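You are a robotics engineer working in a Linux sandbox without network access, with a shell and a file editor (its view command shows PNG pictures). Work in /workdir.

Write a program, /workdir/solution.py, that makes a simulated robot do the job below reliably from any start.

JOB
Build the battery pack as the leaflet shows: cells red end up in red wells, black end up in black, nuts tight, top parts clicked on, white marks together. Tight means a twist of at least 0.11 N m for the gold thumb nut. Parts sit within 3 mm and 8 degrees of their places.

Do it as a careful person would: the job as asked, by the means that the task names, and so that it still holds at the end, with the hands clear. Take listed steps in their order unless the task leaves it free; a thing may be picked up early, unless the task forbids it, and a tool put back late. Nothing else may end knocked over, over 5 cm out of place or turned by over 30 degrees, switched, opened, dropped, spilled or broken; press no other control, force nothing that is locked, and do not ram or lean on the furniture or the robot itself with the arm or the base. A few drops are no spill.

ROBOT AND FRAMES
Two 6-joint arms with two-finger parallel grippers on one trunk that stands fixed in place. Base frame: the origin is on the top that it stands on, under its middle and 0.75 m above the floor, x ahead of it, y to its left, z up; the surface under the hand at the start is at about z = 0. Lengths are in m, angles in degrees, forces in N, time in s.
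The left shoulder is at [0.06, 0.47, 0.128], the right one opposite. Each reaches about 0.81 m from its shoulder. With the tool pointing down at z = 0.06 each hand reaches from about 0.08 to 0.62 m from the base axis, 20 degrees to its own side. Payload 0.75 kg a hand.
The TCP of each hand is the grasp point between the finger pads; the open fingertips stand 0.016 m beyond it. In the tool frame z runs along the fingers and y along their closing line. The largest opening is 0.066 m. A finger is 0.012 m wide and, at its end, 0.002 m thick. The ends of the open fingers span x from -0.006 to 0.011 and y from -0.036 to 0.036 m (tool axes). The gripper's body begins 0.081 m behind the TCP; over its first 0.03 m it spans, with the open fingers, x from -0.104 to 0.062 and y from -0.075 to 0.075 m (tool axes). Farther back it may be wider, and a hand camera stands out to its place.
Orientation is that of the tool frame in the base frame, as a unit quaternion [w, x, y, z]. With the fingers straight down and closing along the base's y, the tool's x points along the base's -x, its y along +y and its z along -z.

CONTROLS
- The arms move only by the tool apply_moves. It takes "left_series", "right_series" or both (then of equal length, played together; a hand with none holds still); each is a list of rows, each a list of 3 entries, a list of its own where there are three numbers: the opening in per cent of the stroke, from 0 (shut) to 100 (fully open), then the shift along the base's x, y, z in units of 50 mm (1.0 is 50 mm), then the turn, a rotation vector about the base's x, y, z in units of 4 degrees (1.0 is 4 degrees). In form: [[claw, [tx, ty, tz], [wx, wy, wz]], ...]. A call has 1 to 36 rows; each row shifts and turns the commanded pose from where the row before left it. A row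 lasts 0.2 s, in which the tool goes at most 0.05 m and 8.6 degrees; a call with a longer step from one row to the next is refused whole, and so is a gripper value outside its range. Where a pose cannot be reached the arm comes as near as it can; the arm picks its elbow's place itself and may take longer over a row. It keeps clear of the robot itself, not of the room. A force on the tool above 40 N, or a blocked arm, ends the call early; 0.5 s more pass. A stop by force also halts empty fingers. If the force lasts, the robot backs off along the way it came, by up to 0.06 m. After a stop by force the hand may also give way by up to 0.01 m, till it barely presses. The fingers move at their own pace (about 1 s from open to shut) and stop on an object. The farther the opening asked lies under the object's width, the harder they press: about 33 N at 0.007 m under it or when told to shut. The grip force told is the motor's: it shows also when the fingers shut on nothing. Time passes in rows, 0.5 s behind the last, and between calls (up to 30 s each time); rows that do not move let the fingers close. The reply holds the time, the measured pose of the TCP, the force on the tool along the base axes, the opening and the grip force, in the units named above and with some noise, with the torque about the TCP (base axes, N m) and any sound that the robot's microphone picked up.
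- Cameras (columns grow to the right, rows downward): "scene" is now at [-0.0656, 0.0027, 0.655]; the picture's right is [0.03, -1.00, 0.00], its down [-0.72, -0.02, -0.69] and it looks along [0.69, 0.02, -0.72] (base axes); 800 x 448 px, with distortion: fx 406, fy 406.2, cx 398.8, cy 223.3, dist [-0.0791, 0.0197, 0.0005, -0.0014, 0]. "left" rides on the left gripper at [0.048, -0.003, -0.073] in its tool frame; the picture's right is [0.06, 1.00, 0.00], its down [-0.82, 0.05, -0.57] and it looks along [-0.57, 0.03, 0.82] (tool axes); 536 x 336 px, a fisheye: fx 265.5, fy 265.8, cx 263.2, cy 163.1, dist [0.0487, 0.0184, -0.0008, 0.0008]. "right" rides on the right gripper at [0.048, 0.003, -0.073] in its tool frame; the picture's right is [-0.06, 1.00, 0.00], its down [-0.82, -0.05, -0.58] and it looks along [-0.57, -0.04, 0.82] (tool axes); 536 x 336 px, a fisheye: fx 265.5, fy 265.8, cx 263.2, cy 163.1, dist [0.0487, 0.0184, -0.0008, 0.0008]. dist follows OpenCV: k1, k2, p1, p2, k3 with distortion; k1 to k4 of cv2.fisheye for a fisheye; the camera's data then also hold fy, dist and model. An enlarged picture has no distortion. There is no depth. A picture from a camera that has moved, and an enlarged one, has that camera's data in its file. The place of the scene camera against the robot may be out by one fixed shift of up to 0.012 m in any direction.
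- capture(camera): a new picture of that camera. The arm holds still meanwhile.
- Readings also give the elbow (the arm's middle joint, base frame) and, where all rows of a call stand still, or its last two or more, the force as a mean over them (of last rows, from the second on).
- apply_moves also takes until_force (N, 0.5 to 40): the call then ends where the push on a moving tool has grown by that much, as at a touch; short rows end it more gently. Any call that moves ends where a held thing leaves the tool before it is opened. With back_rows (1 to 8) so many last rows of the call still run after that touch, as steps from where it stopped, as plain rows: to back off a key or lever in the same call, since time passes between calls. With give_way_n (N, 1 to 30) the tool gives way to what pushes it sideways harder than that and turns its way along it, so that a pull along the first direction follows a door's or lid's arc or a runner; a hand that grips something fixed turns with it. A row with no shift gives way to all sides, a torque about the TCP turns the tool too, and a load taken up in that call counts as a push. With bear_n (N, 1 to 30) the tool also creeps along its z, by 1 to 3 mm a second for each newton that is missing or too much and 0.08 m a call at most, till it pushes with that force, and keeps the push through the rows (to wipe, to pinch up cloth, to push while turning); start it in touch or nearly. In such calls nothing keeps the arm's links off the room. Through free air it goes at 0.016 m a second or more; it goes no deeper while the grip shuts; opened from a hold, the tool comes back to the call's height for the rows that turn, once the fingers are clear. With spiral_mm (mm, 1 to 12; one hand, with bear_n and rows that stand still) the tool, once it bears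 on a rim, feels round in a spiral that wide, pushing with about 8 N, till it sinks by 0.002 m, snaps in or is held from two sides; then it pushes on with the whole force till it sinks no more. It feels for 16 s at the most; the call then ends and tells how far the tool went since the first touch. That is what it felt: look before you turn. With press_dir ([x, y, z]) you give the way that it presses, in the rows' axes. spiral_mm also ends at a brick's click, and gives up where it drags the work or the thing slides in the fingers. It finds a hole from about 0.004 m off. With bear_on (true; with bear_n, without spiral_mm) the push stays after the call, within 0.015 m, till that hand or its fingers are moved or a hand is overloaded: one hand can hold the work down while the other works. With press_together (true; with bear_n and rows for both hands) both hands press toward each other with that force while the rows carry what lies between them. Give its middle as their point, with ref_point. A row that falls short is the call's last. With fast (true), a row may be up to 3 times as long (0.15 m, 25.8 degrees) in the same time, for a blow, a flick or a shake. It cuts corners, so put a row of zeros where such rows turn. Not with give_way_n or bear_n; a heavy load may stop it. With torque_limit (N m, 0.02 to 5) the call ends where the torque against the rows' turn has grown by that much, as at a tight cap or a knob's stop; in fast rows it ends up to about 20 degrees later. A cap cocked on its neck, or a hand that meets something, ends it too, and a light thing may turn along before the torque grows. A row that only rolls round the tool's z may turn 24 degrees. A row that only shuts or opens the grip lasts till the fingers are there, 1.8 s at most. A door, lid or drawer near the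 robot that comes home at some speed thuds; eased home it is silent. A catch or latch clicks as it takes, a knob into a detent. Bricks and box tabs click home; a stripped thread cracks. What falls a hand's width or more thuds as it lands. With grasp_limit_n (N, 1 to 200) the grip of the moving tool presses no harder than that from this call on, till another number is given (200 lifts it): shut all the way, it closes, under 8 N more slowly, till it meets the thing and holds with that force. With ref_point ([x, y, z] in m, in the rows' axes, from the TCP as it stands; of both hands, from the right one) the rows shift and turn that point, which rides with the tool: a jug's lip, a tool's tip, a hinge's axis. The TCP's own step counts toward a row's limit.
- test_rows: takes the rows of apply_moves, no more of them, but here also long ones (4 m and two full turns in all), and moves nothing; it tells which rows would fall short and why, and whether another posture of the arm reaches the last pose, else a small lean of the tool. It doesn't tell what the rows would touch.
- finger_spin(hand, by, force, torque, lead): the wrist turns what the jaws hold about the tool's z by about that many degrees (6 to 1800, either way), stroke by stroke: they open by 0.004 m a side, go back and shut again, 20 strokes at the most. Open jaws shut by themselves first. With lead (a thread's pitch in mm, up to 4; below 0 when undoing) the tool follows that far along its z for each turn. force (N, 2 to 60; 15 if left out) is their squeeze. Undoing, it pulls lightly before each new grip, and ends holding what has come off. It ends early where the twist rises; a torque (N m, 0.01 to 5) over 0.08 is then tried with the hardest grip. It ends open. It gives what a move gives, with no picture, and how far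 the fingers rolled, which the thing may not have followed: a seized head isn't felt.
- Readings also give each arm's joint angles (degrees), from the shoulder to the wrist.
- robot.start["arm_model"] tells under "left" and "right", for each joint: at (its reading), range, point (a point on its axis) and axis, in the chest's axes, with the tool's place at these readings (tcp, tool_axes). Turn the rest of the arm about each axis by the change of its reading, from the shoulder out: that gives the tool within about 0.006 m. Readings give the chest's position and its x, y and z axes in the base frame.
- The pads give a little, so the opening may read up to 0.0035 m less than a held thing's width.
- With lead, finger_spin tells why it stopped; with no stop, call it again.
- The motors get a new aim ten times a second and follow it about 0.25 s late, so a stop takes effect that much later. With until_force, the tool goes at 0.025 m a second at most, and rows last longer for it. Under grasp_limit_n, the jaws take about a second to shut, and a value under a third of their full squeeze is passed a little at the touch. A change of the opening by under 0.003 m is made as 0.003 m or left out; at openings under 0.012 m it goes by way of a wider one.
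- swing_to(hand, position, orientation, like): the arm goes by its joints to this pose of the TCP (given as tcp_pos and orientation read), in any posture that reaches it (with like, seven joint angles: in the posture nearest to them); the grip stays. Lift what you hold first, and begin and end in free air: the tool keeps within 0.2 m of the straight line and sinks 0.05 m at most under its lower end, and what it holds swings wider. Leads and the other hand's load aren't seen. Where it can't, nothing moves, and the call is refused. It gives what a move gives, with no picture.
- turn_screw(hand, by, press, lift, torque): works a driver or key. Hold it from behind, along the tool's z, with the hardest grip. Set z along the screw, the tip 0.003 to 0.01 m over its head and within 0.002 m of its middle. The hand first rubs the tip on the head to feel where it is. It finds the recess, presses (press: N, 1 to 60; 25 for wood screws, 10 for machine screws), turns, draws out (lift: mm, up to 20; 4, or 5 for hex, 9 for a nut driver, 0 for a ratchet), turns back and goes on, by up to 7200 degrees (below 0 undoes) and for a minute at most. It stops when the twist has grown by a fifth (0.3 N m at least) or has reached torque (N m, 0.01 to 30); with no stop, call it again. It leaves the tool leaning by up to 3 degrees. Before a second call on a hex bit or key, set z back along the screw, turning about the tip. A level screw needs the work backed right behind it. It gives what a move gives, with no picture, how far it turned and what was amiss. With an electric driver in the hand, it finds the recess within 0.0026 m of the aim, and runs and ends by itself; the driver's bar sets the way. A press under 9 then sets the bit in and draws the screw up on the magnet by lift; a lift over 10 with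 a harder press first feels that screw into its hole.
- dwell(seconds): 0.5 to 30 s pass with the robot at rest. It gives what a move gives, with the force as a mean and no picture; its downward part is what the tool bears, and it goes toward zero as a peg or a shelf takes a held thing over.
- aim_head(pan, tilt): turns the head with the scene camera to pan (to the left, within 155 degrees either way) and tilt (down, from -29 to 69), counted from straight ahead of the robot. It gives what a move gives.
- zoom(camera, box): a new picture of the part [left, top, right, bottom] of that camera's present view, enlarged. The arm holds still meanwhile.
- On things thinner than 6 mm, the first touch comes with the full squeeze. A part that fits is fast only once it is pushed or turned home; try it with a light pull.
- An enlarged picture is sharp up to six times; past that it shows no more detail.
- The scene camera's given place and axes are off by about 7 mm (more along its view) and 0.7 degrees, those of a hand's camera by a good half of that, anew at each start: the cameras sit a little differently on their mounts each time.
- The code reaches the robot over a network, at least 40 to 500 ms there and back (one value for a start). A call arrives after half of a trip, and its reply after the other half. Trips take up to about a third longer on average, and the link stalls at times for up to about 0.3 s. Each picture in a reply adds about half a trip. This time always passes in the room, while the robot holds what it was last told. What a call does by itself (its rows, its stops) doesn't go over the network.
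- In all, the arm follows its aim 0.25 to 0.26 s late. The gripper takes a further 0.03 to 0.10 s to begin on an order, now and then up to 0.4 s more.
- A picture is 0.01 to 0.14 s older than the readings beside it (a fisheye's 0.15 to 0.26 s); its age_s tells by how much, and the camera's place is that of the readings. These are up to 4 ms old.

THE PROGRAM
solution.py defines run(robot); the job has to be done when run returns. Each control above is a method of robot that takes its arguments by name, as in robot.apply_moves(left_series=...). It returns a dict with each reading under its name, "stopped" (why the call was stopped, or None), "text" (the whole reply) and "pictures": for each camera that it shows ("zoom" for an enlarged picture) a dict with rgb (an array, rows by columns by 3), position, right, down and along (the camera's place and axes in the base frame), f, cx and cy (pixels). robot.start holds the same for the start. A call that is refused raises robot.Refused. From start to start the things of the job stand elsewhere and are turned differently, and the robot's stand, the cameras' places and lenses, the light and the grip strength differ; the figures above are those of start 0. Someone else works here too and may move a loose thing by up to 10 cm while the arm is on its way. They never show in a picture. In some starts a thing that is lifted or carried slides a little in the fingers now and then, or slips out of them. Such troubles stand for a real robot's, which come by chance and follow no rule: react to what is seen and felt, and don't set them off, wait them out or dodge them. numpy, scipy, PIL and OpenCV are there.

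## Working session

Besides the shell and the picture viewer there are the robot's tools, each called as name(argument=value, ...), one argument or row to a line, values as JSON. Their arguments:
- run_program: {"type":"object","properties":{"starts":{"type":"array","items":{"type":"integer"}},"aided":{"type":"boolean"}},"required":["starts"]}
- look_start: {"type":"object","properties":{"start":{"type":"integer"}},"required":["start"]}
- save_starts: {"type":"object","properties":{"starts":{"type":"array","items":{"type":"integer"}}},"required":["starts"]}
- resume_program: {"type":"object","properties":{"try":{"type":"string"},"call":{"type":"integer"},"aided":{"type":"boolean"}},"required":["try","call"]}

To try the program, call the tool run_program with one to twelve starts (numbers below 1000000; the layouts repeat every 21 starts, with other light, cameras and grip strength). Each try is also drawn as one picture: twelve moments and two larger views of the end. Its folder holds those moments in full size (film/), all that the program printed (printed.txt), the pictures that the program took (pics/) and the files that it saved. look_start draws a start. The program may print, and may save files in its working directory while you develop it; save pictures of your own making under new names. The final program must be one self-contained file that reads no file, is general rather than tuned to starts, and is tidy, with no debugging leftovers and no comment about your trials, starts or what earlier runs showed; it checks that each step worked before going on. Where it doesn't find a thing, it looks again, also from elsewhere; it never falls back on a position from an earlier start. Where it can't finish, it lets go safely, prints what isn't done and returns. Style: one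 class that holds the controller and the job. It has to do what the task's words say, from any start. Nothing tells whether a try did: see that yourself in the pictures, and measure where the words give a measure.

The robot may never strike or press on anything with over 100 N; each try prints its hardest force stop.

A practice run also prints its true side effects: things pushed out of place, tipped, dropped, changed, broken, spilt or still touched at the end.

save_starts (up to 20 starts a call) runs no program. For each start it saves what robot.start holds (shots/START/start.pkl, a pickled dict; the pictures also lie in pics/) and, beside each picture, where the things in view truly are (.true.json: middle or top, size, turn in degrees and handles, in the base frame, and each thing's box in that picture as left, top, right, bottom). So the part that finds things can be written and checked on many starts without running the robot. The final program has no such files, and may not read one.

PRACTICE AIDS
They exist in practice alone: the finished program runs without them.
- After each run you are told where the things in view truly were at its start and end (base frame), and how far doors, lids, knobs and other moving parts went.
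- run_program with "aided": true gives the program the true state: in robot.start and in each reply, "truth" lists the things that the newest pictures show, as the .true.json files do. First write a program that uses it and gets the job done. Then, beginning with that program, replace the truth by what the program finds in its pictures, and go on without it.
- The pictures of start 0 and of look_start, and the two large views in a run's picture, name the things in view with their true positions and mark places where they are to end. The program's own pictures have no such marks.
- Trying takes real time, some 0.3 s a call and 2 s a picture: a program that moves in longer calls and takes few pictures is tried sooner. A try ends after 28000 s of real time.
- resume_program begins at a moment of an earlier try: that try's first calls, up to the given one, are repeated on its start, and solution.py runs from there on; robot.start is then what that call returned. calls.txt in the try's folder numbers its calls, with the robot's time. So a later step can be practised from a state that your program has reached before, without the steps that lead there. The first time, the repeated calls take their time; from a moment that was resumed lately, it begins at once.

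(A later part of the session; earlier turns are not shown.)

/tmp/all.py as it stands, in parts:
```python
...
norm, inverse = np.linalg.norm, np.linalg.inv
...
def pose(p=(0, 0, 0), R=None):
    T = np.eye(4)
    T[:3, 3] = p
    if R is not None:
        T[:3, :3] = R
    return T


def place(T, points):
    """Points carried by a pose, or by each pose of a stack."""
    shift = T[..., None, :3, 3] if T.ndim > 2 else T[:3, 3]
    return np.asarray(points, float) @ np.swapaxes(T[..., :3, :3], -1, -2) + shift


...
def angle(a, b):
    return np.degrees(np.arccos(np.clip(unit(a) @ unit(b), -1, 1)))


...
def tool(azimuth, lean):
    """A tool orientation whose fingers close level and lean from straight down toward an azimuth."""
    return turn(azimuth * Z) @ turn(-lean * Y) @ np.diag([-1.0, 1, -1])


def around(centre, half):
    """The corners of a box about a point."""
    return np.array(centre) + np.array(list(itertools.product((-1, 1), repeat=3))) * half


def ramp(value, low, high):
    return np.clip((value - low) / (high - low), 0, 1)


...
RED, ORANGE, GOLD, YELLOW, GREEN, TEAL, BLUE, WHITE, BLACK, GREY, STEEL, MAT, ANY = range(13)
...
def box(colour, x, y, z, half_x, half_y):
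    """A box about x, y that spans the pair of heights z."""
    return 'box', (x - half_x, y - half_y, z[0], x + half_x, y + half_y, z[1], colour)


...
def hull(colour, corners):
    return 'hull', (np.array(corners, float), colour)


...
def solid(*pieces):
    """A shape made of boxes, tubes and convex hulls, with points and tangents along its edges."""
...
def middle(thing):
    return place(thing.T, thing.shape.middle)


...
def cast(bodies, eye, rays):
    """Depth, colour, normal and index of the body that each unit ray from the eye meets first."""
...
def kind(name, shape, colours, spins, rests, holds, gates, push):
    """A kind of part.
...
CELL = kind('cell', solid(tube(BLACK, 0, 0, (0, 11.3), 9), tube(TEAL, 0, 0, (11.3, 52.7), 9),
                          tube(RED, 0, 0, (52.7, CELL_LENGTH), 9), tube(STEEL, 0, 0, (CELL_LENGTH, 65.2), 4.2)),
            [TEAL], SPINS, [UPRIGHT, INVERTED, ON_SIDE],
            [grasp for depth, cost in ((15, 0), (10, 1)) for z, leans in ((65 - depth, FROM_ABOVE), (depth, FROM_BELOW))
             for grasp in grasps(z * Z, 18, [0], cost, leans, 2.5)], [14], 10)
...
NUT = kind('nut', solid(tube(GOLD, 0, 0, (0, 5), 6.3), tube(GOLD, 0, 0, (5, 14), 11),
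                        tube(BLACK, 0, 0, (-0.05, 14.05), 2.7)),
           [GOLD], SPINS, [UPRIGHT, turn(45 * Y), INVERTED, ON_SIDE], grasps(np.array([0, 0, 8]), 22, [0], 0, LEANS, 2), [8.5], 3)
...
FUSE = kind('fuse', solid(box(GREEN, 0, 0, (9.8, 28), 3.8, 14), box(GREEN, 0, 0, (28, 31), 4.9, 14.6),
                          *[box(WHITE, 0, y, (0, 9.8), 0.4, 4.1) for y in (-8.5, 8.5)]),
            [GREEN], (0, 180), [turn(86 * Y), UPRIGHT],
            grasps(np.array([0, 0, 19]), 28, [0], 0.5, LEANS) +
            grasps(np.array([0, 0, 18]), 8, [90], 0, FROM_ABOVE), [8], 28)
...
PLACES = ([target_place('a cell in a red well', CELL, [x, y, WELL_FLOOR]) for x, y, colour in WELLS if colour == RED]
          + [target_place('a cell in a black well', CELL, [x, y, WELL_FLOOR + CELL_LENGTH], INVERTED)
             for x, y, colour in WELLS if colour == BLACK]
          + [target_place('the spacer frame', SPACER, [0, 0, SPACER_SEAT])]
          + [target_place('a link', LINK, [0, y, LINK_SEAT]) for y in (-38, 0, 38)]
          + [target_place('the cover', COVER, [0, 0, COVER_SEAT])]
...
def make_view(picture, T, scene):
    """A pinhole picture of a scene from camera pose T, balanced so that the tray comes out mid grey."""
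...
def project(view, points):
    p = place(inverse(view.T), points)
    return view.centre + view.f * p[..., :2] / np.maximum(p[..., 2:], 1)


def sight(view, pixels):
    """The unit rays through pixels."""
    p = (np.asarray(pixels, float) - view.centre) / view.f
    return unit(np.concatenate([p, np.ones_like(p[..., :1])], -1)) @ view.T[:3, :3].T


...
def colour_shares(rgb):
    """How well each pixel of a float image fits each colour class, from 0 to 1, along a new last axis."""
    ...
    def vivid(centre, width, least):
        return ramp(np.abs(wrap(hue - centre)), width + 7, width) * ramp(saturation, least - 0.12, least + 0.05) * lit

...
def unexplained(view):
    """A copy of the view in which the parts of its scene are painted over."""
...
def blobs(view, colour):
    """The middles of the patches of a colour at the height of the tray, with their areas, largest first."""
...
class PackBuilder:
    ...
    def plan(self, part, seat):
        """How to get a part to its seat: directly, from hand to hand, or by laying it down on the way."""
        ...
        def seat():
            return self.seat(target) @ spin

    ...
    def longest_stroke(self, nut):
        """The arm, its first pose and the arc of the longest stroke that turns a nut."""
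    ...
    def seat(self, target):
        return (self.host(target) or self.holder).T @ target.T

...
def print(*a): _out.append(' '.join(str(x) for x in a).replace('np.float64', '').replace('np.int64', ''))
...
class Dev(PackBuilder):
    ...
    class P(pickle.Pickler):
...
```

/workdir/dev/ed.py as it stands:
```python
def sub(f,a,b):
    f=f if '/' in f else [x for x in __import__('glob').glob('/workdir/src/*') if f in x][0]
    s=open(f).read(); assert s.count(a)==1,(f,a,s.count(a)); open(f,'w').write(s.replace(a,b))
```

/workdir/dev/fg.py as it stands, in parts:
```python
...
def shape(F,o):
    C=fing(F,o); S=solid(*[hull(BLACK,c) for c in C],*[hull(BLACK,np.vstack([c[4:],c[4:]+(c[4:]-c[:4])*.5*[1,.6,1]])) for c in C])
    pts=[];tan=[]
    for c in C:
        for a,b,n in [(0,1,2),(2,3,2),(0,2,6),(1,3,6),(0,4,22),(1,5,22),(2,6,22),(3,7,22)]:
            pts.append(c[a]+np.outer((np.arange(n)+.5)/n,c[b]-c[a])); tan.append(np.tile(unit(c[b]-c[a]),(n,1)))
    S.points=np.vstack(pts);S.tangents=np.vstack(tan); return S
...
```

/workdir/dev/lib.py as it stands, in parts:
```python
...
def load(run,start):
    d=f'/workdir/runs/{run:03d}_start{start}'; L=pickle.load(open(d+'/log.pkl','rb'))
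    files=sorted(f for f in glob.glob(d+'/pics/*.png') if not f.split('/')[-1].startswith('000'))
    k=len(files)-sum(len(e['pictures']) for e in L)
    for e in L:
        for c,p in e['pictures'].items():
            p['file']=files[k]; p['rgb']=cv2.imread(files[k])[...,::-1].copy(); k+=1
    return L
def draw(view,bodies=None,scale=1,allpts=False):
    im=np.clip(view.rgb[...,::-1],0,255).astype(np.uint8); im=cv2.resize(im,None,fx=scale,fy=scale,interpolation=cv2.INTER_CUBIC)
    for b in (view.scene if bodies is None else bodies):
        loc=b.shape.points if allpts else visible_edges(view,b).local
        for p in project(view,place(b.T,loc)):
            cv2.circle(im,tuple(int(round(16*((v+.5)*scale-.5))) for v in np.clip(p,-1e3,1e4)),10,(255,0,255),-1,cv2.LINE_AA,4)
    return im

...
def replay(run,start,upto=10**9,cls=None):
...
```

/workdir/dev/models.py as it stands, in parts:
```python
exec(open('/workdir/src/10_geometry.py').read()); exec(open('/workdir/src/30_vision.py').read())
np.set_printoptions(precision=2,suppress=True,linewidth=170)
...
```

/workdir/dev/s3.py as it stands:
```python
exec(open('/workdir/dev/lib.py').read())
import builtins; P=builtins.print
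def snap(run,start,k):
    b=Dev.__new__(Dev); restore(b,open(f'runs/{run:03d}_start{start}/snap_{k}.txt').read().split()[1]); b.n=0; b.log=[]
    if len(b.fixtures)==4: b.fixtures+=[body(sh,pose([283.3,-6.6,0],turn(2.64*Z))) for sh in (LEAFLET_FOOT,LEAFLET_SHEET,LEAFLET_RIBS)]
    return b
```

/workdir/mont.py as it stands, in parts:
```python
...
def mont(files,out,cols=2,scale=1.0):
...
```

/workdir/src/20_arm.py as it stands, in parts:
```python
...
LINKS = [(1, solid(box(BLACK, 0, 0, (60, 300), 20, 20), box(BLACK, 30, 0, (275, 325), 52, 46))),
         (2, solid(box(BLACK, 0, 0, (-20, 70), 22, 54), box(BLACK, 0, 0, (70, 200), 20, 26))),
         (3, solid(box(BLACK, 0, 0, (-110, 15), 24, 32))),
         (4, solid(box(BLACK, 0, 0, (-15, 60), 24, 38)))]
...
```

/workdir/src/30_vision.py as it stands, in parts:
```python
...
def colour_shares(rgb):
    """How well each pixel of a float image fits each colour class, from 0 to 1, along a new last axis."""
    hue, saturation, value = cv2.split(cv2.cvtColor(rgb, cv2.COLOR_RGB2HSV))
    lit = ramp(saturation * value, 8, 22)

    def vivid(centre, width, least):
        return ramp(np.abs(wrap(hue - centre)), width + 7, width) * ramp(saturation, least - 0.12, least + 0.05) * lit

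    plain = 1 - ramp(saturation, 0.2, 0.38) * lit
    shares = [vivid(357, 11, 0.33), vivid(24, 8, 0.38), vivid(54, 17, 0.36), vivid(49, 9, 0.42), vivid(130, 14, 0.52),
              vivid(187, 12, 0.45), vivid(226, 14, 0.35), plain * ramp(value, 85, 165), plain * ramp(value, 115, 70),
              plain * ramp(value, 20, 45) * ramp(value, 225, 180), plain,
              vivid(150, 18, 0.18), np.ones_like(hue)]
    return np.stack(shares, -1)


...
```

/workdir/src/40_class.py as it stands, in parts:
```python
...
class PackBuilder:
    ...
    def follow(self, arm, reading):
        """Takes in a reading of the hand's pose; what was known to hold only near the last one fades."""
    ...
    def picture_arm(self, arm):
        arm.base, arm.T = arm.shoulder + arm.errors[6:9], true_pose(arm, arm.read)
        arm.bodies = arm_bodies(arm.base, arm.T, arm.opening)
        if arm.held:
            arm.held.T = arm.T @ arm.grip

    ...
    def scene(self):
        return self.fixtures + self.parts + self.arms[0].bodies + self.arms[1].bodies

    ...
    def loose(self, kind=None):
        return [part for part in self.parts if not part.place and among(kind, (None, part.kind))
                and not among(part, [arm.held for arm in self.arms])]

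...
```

```bash
cd /workdir; cat > /tmp/a.py <<'E'
exec(open('/workdir/dev/lib.py').read())
import builtins; P=builtins.print
ims=[]
_r=recognise
def recognise(view,blob,kinds,floor):
    p=_r(view,blob,kinds,floor)
    if FUSE in kinds:
        P(p.score,middle(p),blob.point); s=view.scene; view.scene=s+[p]; ims.append(draw(view,[p])); view.scene=s
    return p
for st in (12,13):
    b=replay(24,st)
    L=load(24,st); v=make_view(L[-1]['pictures']['zoom'],b.eye,b.scene()); ims.append(draw(v,[]))
    r=unexplained(v); P([(x.point.round(),round(x.area)) for x in blobs(r,GREEN)])
    p=project(v,[[519,391,10],[588,412,10]][st-12]).astype(int); P(p); 
    hsv=cv2.cvtColor(v.rgb,cv2.COLOR_RGB2HSV); P(hsv[p[1]-10:p[1]+10:4,p[0]-24:p[0]+24:6].reshape(5,-1))
mont(ims[:6],'v/a.png',2,0.8)
E
python3 /tmp/a.py
```

```text
[(array([515., 370.,  15.]), 67), (array([499., 381.,  15.]), 66)]
[485 179]
[[238.51   0.01 127.5  243.65   0.01 124.76 259.36   0.01 125.22 135.17   0.06 114.31 130.04   0.41 133.19 131.48   0.45 136.9  131.86   0.46 136.72 132.49   0.45 134.94]
 [258.7    0.01 128.27 345.39   0.02 146.77 146.15   0.04 121.43 130.92   0.41 136.34 130.6    0.44 137.46 131.02   0.45 136.36 131.84   0.47 135.37 133.19   0.52 123.58]
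 [340.25   0.02 149.6   10.13   0.03 175.65 129.84   0.39 134.52 131.31   0.45 136.78 131.28   0.45 136.32 131.91   0.46 136.59 132.24   0.51 119.91 134.21   0.64  67.34]
 [247.14   0.02 110.69 129.67   0.37 131.53 131.04   0.44 137.29 131.23   0.45 136.24 131.5    0.45 136.39 130.22   0.39 137.25 132.33   0.53  73.6  133.17   0.57  60.09]
 [236.81   0.02 114.36 135.08   0.37  72.66 132.27   0.44 136.71 130.91   0.45 135.88 131.44   0.48 119.66 131.94   0.44  86.62 123.74   0.22  88.08 130.95   0.35  71.87]]
[(array([585., 394.,  15.]), 66), (array([568., 403.,  15.]), 64)]
[487 120]
[[337.55   0.   128.03 357.94   0.01 127.6    8.83   0.01 125.28 126.12   0.24 156.56 128.49   0.39 149.07 129.5    0.41 147.39 131.08   0.43 146.99 132.65   0.44 125.7 ]
 [344.72   0.01 128.73  39.65   0.01 125.7  127.54   0.23 137.27 129.02   0.39 152.11 128.76   0.4  148.22 130.04   0.41 146.65 132.48   0.47 136.25 132.59   0.61  65.24]
 [307.78   0.02 196.88 131.64   0.03 200.53 128.59   0.38 152.56 128.99   0.39 150.51 129.15   0.41 148.65 130.76   0.46 127.89 131.25   0.66  60.5  131.59   0.58  59.36]
 [296.65   0.02 223.98 127.81   0.36 154.53 128.98   0.38 151.73 129.43   0.4  149.5  128.3    0.38 140.93 127.79   0.46  86.19 109.37   0.19  86.26 130.43   0.52  53.5 ]
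 [ 82.95   0.03  84.64 132.05   0.56  81.   130.61   0.4  150.42 129.2    0.4  148.19 129.29   0.33 126.62 125.78   0.33  82.7  115.85   0.21  80.58 118.24   0.04  77.08]]
(358, 1280, 3)
```

View /workdir/v/a.png

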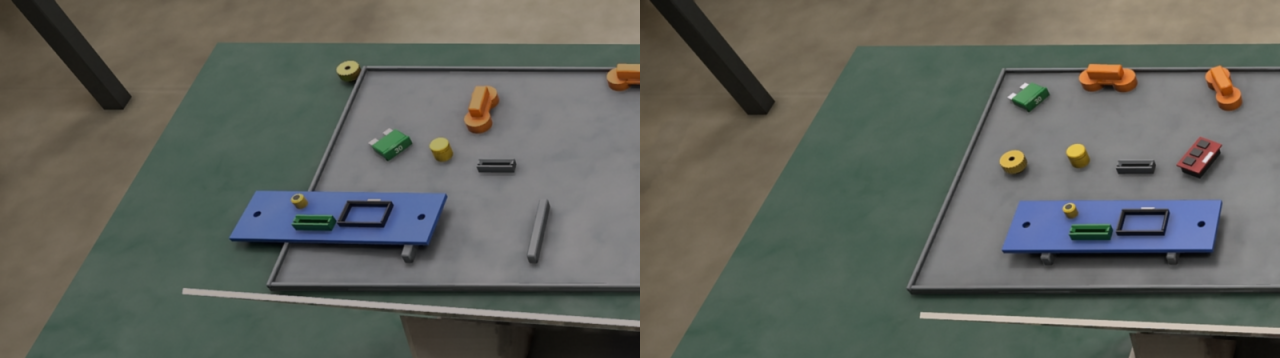

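```bash
cd /workdir; cat > dev/c1.py <<'E'
exec(open('/workdir/dev/s3.py').read())
names='RED ORANGE GOLD YELLOW GREEN TEAL BLUE WHITE BLACK GREY STEEL MAT'.split()
for st in (6,7,8,10,11,12,13,14,15,16,17,18):
    b=snap(24,st,0); L=load(24,st); out={}
    for e in L[-3:]:
        v=make_view(e['pictures']['zoom'],b.eye,b.scene()); hsv=cv2.cvtColor(v.rgb,cv2.COLOR_RGB2HSV); sh=colour_shares(v.rgb)
        g=np.stack(np.meshgrid(np.arange(0,800,2),np.arange(0,448,2)),-1)
        d,c,n,w=cast(v.scene,v.T[:3,3],sight(v,g.reshape(-1,2))); c=c.reshape(g.shape[:2]); w=w.reshape(c.shape)
        pts=(v.T[:3,3]+sight(v,g)*np.minimum(d,1e4).reshape(c.shape)[...,None]); loc=place(inverse(b.tray.T),pts)
        for k in (RED,ORANGE,GOLD,YELLOW,GREEN,TEAL,BLUE,MAT):
            m=(c==k)
            if k==MAT: m&=(np.abs(loc[...,1])<560)&(loc[...,0]<140)&(loc[...,0]>-200)
            if k==GREEN: m&=np.isin(w,[i for i,x in enumerate(v.scene) if x.shape is FUSE.shape])
            m=cv2.erode(m.astype(np.uint8),np.ones((3,3)))>0
            out.setdefault(k,[]).append(np.c_[hsv[::2,::2][m],sh[::2,::2][m][:,GOLD if k==YELLOW else k],sh[::2,::2][m][:,GREEN]])
    s=f'{st:2d} '
    for k in (GREEN,MAT):
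        a=np.vstack(out[k])
        if len(a): q=np.percentile(a,[3,50,97],axis=0); s+=f"{names[k]} h{q[:,0].round().astype(int)} s{q[:,1].round(2)} v{q[:,2].round().astype(int)} | "
    s+=' '.join(f"{names[k][:3]}:{(np.vstack(out[k])[:,3]>0.5).mean():.2f}" for k in out if len(np.vstack(out[k])))
    P(s, 'mat as green',round((np.vstack(out[MAT])[:,4]>0.5).mean(),4))
E
python3 dev/c1.py
```

```text
 6 GREEN h[107 131 135] s[0.15 0.47 0.64] v[ 53 131 145] | MAT h[137 144 150] s[0.14 0.21 0.37] v[ 70  97 109] | RED:1.00 ORA:1.00 GOL:1.00 YEL:0.99 GRE:0.37 TEA:1.00 BLU:1.00 MAT:0.64 mat as green 0.0
 7 GREEN h[ 90 134 135] s[0.16 0.56 0.6 ] v[ 45 131 138] | MAT h[136 143 149] s[0.14 0.22 0.37] v[ 79  95 104] | RED:1.00 ORA:1.00 GOL:1.00 YEL:0.95 GRE:0.79 TEA:1.00 BLU:1.00 MAT:0.74 mat as green 0.0
 8 GREEN h[130 133 135] s[0.44 0.52 0.63] v[ 48 132 142] | MAT h[135 143 148] s[0.13 0.21 0.33] v[ 72  96 107] | RED:1.00 ORA:0.91 GOL:1.00 YEL:0.98 GRE:0.92 TEA:1.00 BLU:1.00 MAT:0.72 mat as green 0.0
10 GREEN h[134 137 139] s[0.46 0.52 0.68] v[ 52 136 140] | MAT h[137 157 174] s[0.12 0.23 0.4 ] v[ 65  98 108] | RED:0.96 ORA:1.00 GOL:0.95 YEL:1.00 GRE:0.95 TEA:1.00 BLU:1.00 MAT:0.66 mat as green 0.0
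11 GREEN h[129 133 137] s[0.36 0.52 0.63] v[ 39 131 135] | MAT h[137 145 151] s[0.15 0.22 0.37] v[ 82  96 104] | RED:1.00 ORA:1.00 GOL:1.00 YEL:0.98 GRE:0.86 TEA:1.00 BLU:1.00 MAT:0.77 mat as green 0.0
12 MAT h[138 144 149] s[0.13 0.21 0.35] v[ 72  94 107] | RED:1.00 ORA:0.88 GOL:0.99 YEL:0.98 TEA:0.99 BLU:1.00 MAT:0.74 mat as green 0.0
13 MAT h[136 143 148] s[0.14 0.22 0.36] v[ 78  96 107] | RED:1.00 ORA:1.00 GOL:1.00 YEL:0.99 TEA:1.00 BLU:1.00 MAT:0.82 mat as green 0.0
14 GREEN h[107 136 137] s[0.19 0.62 0.66] v[ 55 131 140] | MAT h[133 143 149] s[0.12 0.22 0.37] v[ 70  94 106] | RED:1.00 ORA:1.00 GOL:1.00 YEL:0.98 GRE:0.87 TEA:1.00 BLU:1.00 MAT:0.76 mat as green 0.0
15 GREEN h[117 133 135] s[0.25 0.53 0.62] v[ 54 127 140] | MAT h[131 142 149] s[0.12 0.21 0.35] v[ 79  97 109] | RED:1.00 ORA:0.98 GOL:1.00 YEL:0.97 GRE:0.86 TEA:1.00 BLU:1.00 MAT:0.73 mat as green 0.0
16 GREEN h[114 135 137] s[0.3  0.62 0.68] v[ 43 130 137] | MAT h[133 143 149] s[0.14 0.23 0.38] v[ 65  91 101] | RED:1.00 ORA:1.00 GOL:1.00 YEL:0.99 GRE:0.89 TEA:1.00 BLU:1.00 MAT:0.81 mat as green 0.0
17 GREEN h[139 141 143] s[0.5  0.66 0.82] v[ 41 142 146] | MAT h[143 169 178] s[0.15 0.25 0.42] v[ 71 102 114] | RED:1.00 ORA:1.00 GOL:1.00 YEL:0.99 GRE:0.97 TEA:1.00 BLU:1.00 MAT:0.56 mat as green 0.0
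18 GREEN h[132 135 139] s[0.45 0.5  0.74] v[ 51 141 157] | MAT h[140 151 180] s[0.15 0.23 0.42] v[ 78 102 115] | RED:1.00 ORA:1.00 GOL:1.00 YEL:0.97 GRE:0.69 TEA:1.00 BLU:1.00 MAT:0.59 mat as green 0.0
```

```bash
cd /workdir; python3 - <<'E'
exec(open('/workdir/dev/ed.py').read())
sub('30_vision','''    shares = [vivid(357, 11, 0.33), vivid(24, 8, 0.38), vivid(54, 17, 0.36), vivid(49, 9, 0.42), vivid(130, 14, 0.52),
''','''    green = np.maximum(vivid(130, 14, 0.52), vivid(133, 10, 0.3) * ramp(saturation * value, 36, 50))
    shares = [vivid(357, 11, 0.33), vivid(24, 8, 0.38), vivid(54, 17, 0.36), vivid(49, 9, 0.42), green,
''')
E
python3 dev/c1.py | sed 's/.*| RED/RED/'
cat > dev/p3.py <<'E'
# offline planning on real snapshots, optionally with things moved
exec(open('/workdir/dev/s3.py').read())
import os
SN={0:(23,21),1:(23,22),**{k:(24,k) for k in (6,7,8,10,11,12,13,14,15,16,17,18)}}
SN.update({int(d.split('start')[1])%21:(25,int(d.split('start')[1])) for d in glob.glob('runs/025_*')})
def world(k):
    b=snap(*SN[k],0)
    for a in b.arms: a.held=None; b.follow(a,pose([330,620*a.side,260],tool(30*a.side,0)))
    return b
def show(r): return f"{r.cost:.0f}"+''.join(f" {x.arm.name[0]}{angle(-(x.T@x.hold.T)[:3,2],Z):.0f}/{x.hold.width:.0f}" for x in r.stops)
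def simulate(b,verbose=True):
    out=[]
    for tg in PLACES:
        t=time.time(); seat=b.seat(tg); parts=sorted(b.loose(tg.kind),key=lambda p:norm(middle(p)-seat[:3,3]))
        if not parts: out.append(f'none {tg.kind.name}'); continue
        r,p=min(((b.plan(p,seat),p) for p in parts[:2]),key=lambda x:x[0].cost)
        if r.cost>25 or (len(r.stops)>2 and tg.kind is not CELL) or time.time()-t>10: out.append(f'{tg.kind.name[:5]} [{show(r)}] {time.time()-t:.0f}s')
        p.T=seat; p.place=tg; p.fast=True
        if tg.kind is NUT:
            arm,T,arc=b.longest_stroke(p); out.append(f'arc {arm.name[0]}{arc:.0f}')
    return out
if __name__=='__main__':
    for k in map(int,sys.argv[1:]):
        b=world(k); P(k,round(b.holder.T[0,3]),round(b.fixtures[4].T[1,3]),' | '.join(simulate(b)),flush=True)
E
export OMP_NUM_THREADS=1 OPENBLAS_NUM_THREADS=1; (python3 dev/p3.py 0 1 6 7 8 10 11 > /tmp/o1 2>&1 &); sleep 1; python3 dev/p3.py 12 13 14 15 16 17 18 >/tmp/o2 2>&1; sleep 20; cat /tmp/o1 /tmp/o2
```

```text
RED:1.00 ORA:1.00 GOL:1.00 YEL:0.99 GRE:0.87 TEA:1.00 BLU:1.00 MAT:0.64 mat as green 0.0
RED:1.00 ORA:1.00 GOL:1.00 YEL:0.95 GRE:0.87 TEA:1.00 BLU:1.00 MAT:0.74 mat as green 0.0
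RED:1.00 ORA:0.91 GOL:1.00 YEL:0.98 GRE:0.97 TEA:1.00 BLU:1.00 MAT:0.72 mat as green 0.0
RED:0.96 ORA:1.00 GOL:0.95 YEL:1.00 GRE:0.99 TEA:1.00 BLU:1.00 MAT:0.66 mat as green 0.0
RED:1.00 ORA:1.00 GOL:1.00 YEL:0.98 GRE:0.92 TEA:1.00 BLU:1.00 MAT:0.77 mat as green 0.0
RED:1.00 ORA:0.88 GOL:0.99 YEL:0.98 TEA:0.99 BLU:1.00 MAT:0.74 mat as green 0.0
RED:1.00 ORA:1.00 GOL:1.00 YEL:0.99 TEA:1.00 BLU:1.00 MAT:0.82 mat as green 0.0
RED:1.00 ORA:1.00 GOL:1.00 YEL:0.98 GRE:0.91 TEA:1.00 BLU:1.00 MAT:0.76 mat as green 0.0
RED:1.00 ORA:0.98 GOL:1.00 YEL:0.97 GRE:0.94 TEA:1.00 BLU:1.00 MAT:0.73 mat as green 0.0
RED:1.00 ORA:1.00 GOL:1.00 YEL:0.99 GRE:0.94 TEA:1.00 BLU:1.00 MAT:0.81 mat as green 0.0
RED:1.00 ORA:1.00 GOL:1.00 YEL:0.99 GRE:0.99 TEA:1.00 BLU:1.00 MAT:0.56 mat as green 0.0
RED:1.00 ORA:1.00 GOL:1.00 YEL:0.97 GRE:1.00 TEA:1.00 BLU:1.00 MAT:0.59 mat as green 0.0
0 457 69 arc l165 | arc r142
1 549 -7 cell [16 r39/18 r40/18 l25/18 l25/18] 63s | cell [27 r40/18 r52/18 l50/18 l40/18] 7s | link [27 l12/32 l10/32 l50/32 l50/32] 9s | cover [1000] 1s | arc l120 | arc r90 | modul [262 r50/25 r50/25] 2s
6 484 0 arc l158 | arc r120
12 492 96 arc l158 | none nut | none fuse
13 493 45 arc l142 | arc r120 | modul [14 l1/25 l0/25 l40/25 l40/25] 2s | none fuse
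14 444 104 arc l165 | arc r150
15 449 95 arc l165 | arc r150 | modul [1000] 1s
16 439 -20 arc l165 | arc r142
17 439 -31 arc l165 | arc r142
18 433 -57 link [1000] 2s | arc l165 | arc r142 | modul [15 l1/25 l0/25 l35/25 l35/25] 2s | fuse [1000] 2s
```

```bash
cd /workdir; sleep 45; cat /tmp/o1; ps aux | grep p3.py | head -3
```

```text
0 457 69 arc l165 | arc r142
1 549 -7 cell [16 r39/18 r40/18 l25/18 l25/18] 63s | cell [27 r40/18 r52/18 l50/18 l40/18] 7s | link [27 l12/32 l10/32 l50/32 l50/32] 9s | cover [1000] 1s | arc l120 | arc r90 | modul [262 r50/25 r50/25] 2s
6 484 0 arc l158 | arc r120
agent     6642  0.0  0.0   4320  2688 ?        S    22:50   0:00 grep p3.py
```

```bash
cd /workdir; pkill -f p3.py; python3 - <<'E'
import cv2,numpy as np
a=cv2.imread('runs/023_start22/film/04_142s.png'); b=cv2.imread('runs/023_start22/film/08_568s.png'); c=cv2.imread('runs/023_start22/film/03_98s.png');d=cv2.imread('runs/023_start22/film/07_397s.png');print(a.shape)
f=lambda im,x,y:cv2.resize(np.clip((im[y:y+250,x:x+400]/255.)**0.6*255,0,255).astype(np.uint8),None,fx=2,fy=2,interpolation=cv2.INTER_CUBIC)
cv2.imwrite('v/a.png',np.vstack([np.hstack([f(a,400,100),f(b,0,100)]),np.hstack([f(c,400,80),f(d,0,100)])]))
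E
```

```text
(400, 640, 3)
```

View /workdir/v/a.png

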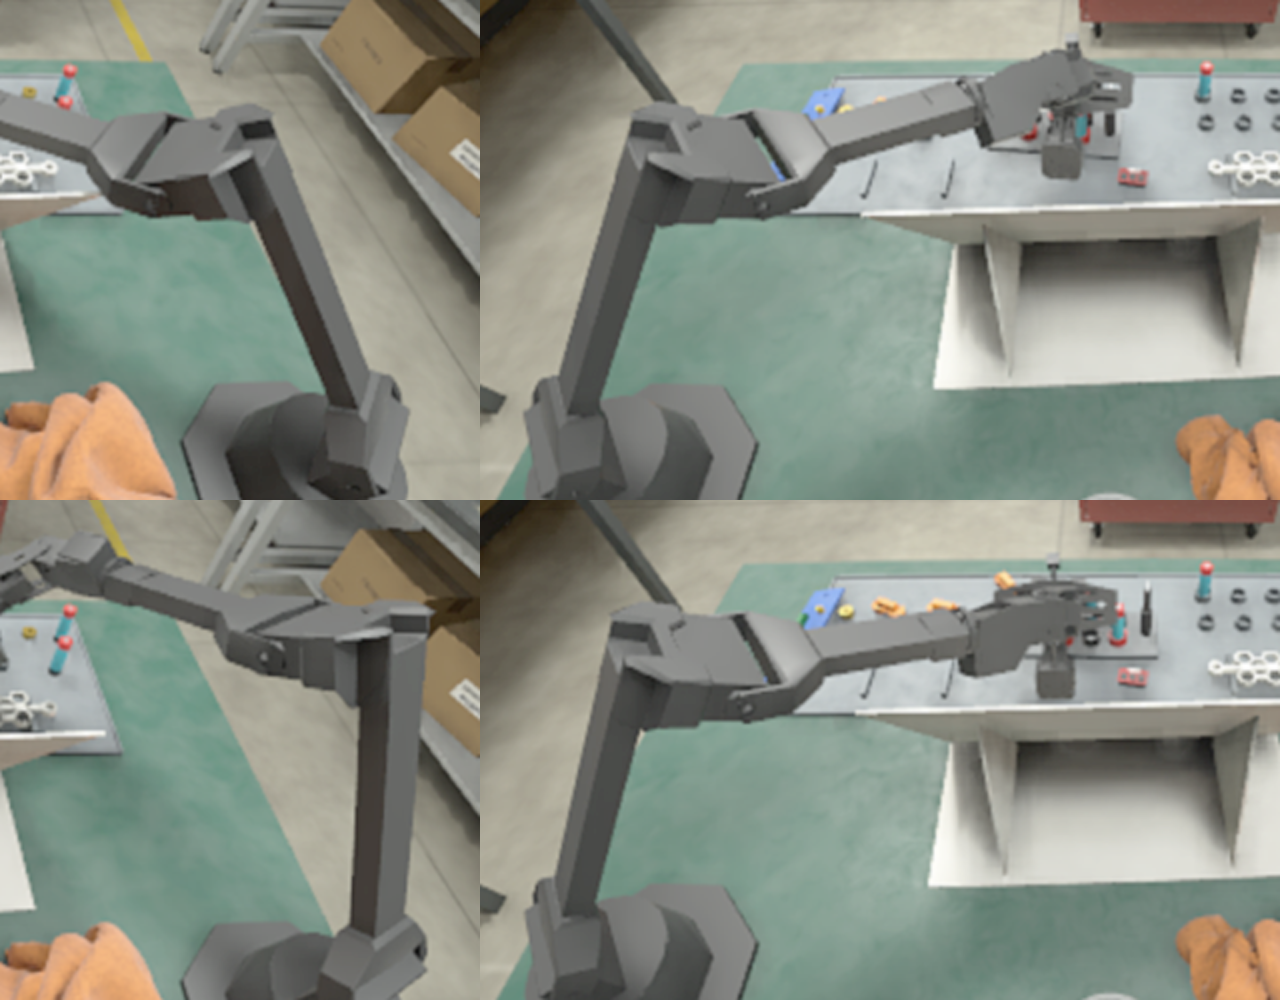

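```bash
cd /workdir; python3 - <<'E'
exec(open('/workdir/dev/ed.py').read())
sub('20_arm','''         (2, solid(box(BLACK, 0, 0, (-20, 70), 22, 54), box(BLACK, 0, 0, (70, 200), 20, 26))),
''','''         (2, solid(hull(BLACK, np.vstack([around([0, 0, 13], [13, 54, 26]), around([0, 0, 76], [13, 22, 1])])),
                   box(BLACK, 0, 0, (76, 200), 13, 22))),
''')
E
cat > /tmp/a.py <<'E'
exec(open('/workdir/dev/s3.py').read())
L=load(23,22); ims=[]
for k,n in ((1,124),(1,126),(4,301),(4,302),(8,570),(3,248)):
    b=snap(23,22,k)
    for a in b.arms: b.picture_arm(a)
    v=make_view(L[n-1]['pictures']['zoom'],b.eye,b.scene()); v.rgb=(v.rgb/255)**.6*255; ims.append(draw(v,b.arms[0].bodies[4:]+b.arms[1].bodies[4:]+b.fixtures[5:6]))
mont(ims,'v/a.png',2)
E
python3 /tmp/a.py; python3 dev/s2.py 23 22 1 119 144 147 148 149  | grep -v "tip\|root\|palm";  python3 dev/s2.py 23 22 4 343 | grep -v "tip\|root\|palm"
```

```text
(1344, 1600, 3)
leaflet [array([283.,  -7.,   0.])] [np.float64(2.6399999999999992)] holder [550.13  36.2    5.  ]
119 right [559.  31.  77.] [ 48.7  47.2  60.2 -35.1  27.3  50.2] elbow [0.2319, -0.2739, 0.2878] F [-6.0, -8.1, 11.3] M [-0.09, 0.19, -0.08]
    upper sheet 17.5 at [ 237. -219.  264.] local [103.  29. 311.]
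    fore sheet -3.9 at [ 239. -212.  265.] local [ 9. 33. 49.]
144 right [529.  68. 130.] [49.6 44.8 53.4 -7.6 32.7 16. ] elbow [0.224, -0.277, 0.299] F [-11.8, -14.7, -1.8] M [-0.08, 0.18, -0.08]
    upper sheet 25.7 at [ 237. -219.  264.] local [115.  25. 307.]
    fore sheet 8.9 at [ 238. -191.  265.] local [24. 42. 70.]
147 right [529.  72. 113.] [49.5 47.9 48.9 -4.6 37.  14.6] elbow [0.231, -0.27, 0.2842] F [-21.1, -24.8, -0.1] M [0.25, -0.21, 0.02]
    upper sheet 13.0 at [ 237. -219.  264.] local [ 97.  25. 313.]
    fore sheet -0.8 at [ 238. -201.  265.] local [12. 36. 50.]
148 right [529.  72. 110.] [49.5 48.4 48.4 -4.5 37.7 15. ] elbow [0.2311, -0.269, 0.2819] F [-22.0, -24.0, 3.1] M [0.05, -0.21, 0.02]
    upper sheet 11.1 at [ 238. -219.  264.] local [ 94.  24. 315.]
    fore sheet -2.9 at [ 238. -201.  265.] local [10. 36. 49.]
149 right [531.  70. 113.] [49.3 48.2 48.1 -4.6 38.1 14.9] elbow [0.232, -0.2701, 0.283] F [-1.3, -1.6, 2.4] M [-0.32, 0.18, 0.03]
    upper sheet 11.7 at [ 238. -219.  264.] local [ 95.  25. 314.]
    fore sheet -1.6 at [ 238. -201.  265.] local [11. 37. 49.]
leaflet [array([283.,  -7.,   0.])] [np.float64(2.6399999999999992)] holder [549.65  36.59   5.  ]
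343 left [570.  22. 148.] [-54.5  48.2  49.   59.1  56.   97. ] elbow [0.2131, 0.2551, 0.283] F [-3.8, 8.9, 1.3] M [-0.07, -0.14, -0.26]
    upper sheet 16.0 at [219. 201. 264.] local [104. -39. 324.]
    fore sheet -1.3 at [219. 201. 264.] local [ 12. -39.  49.]
```

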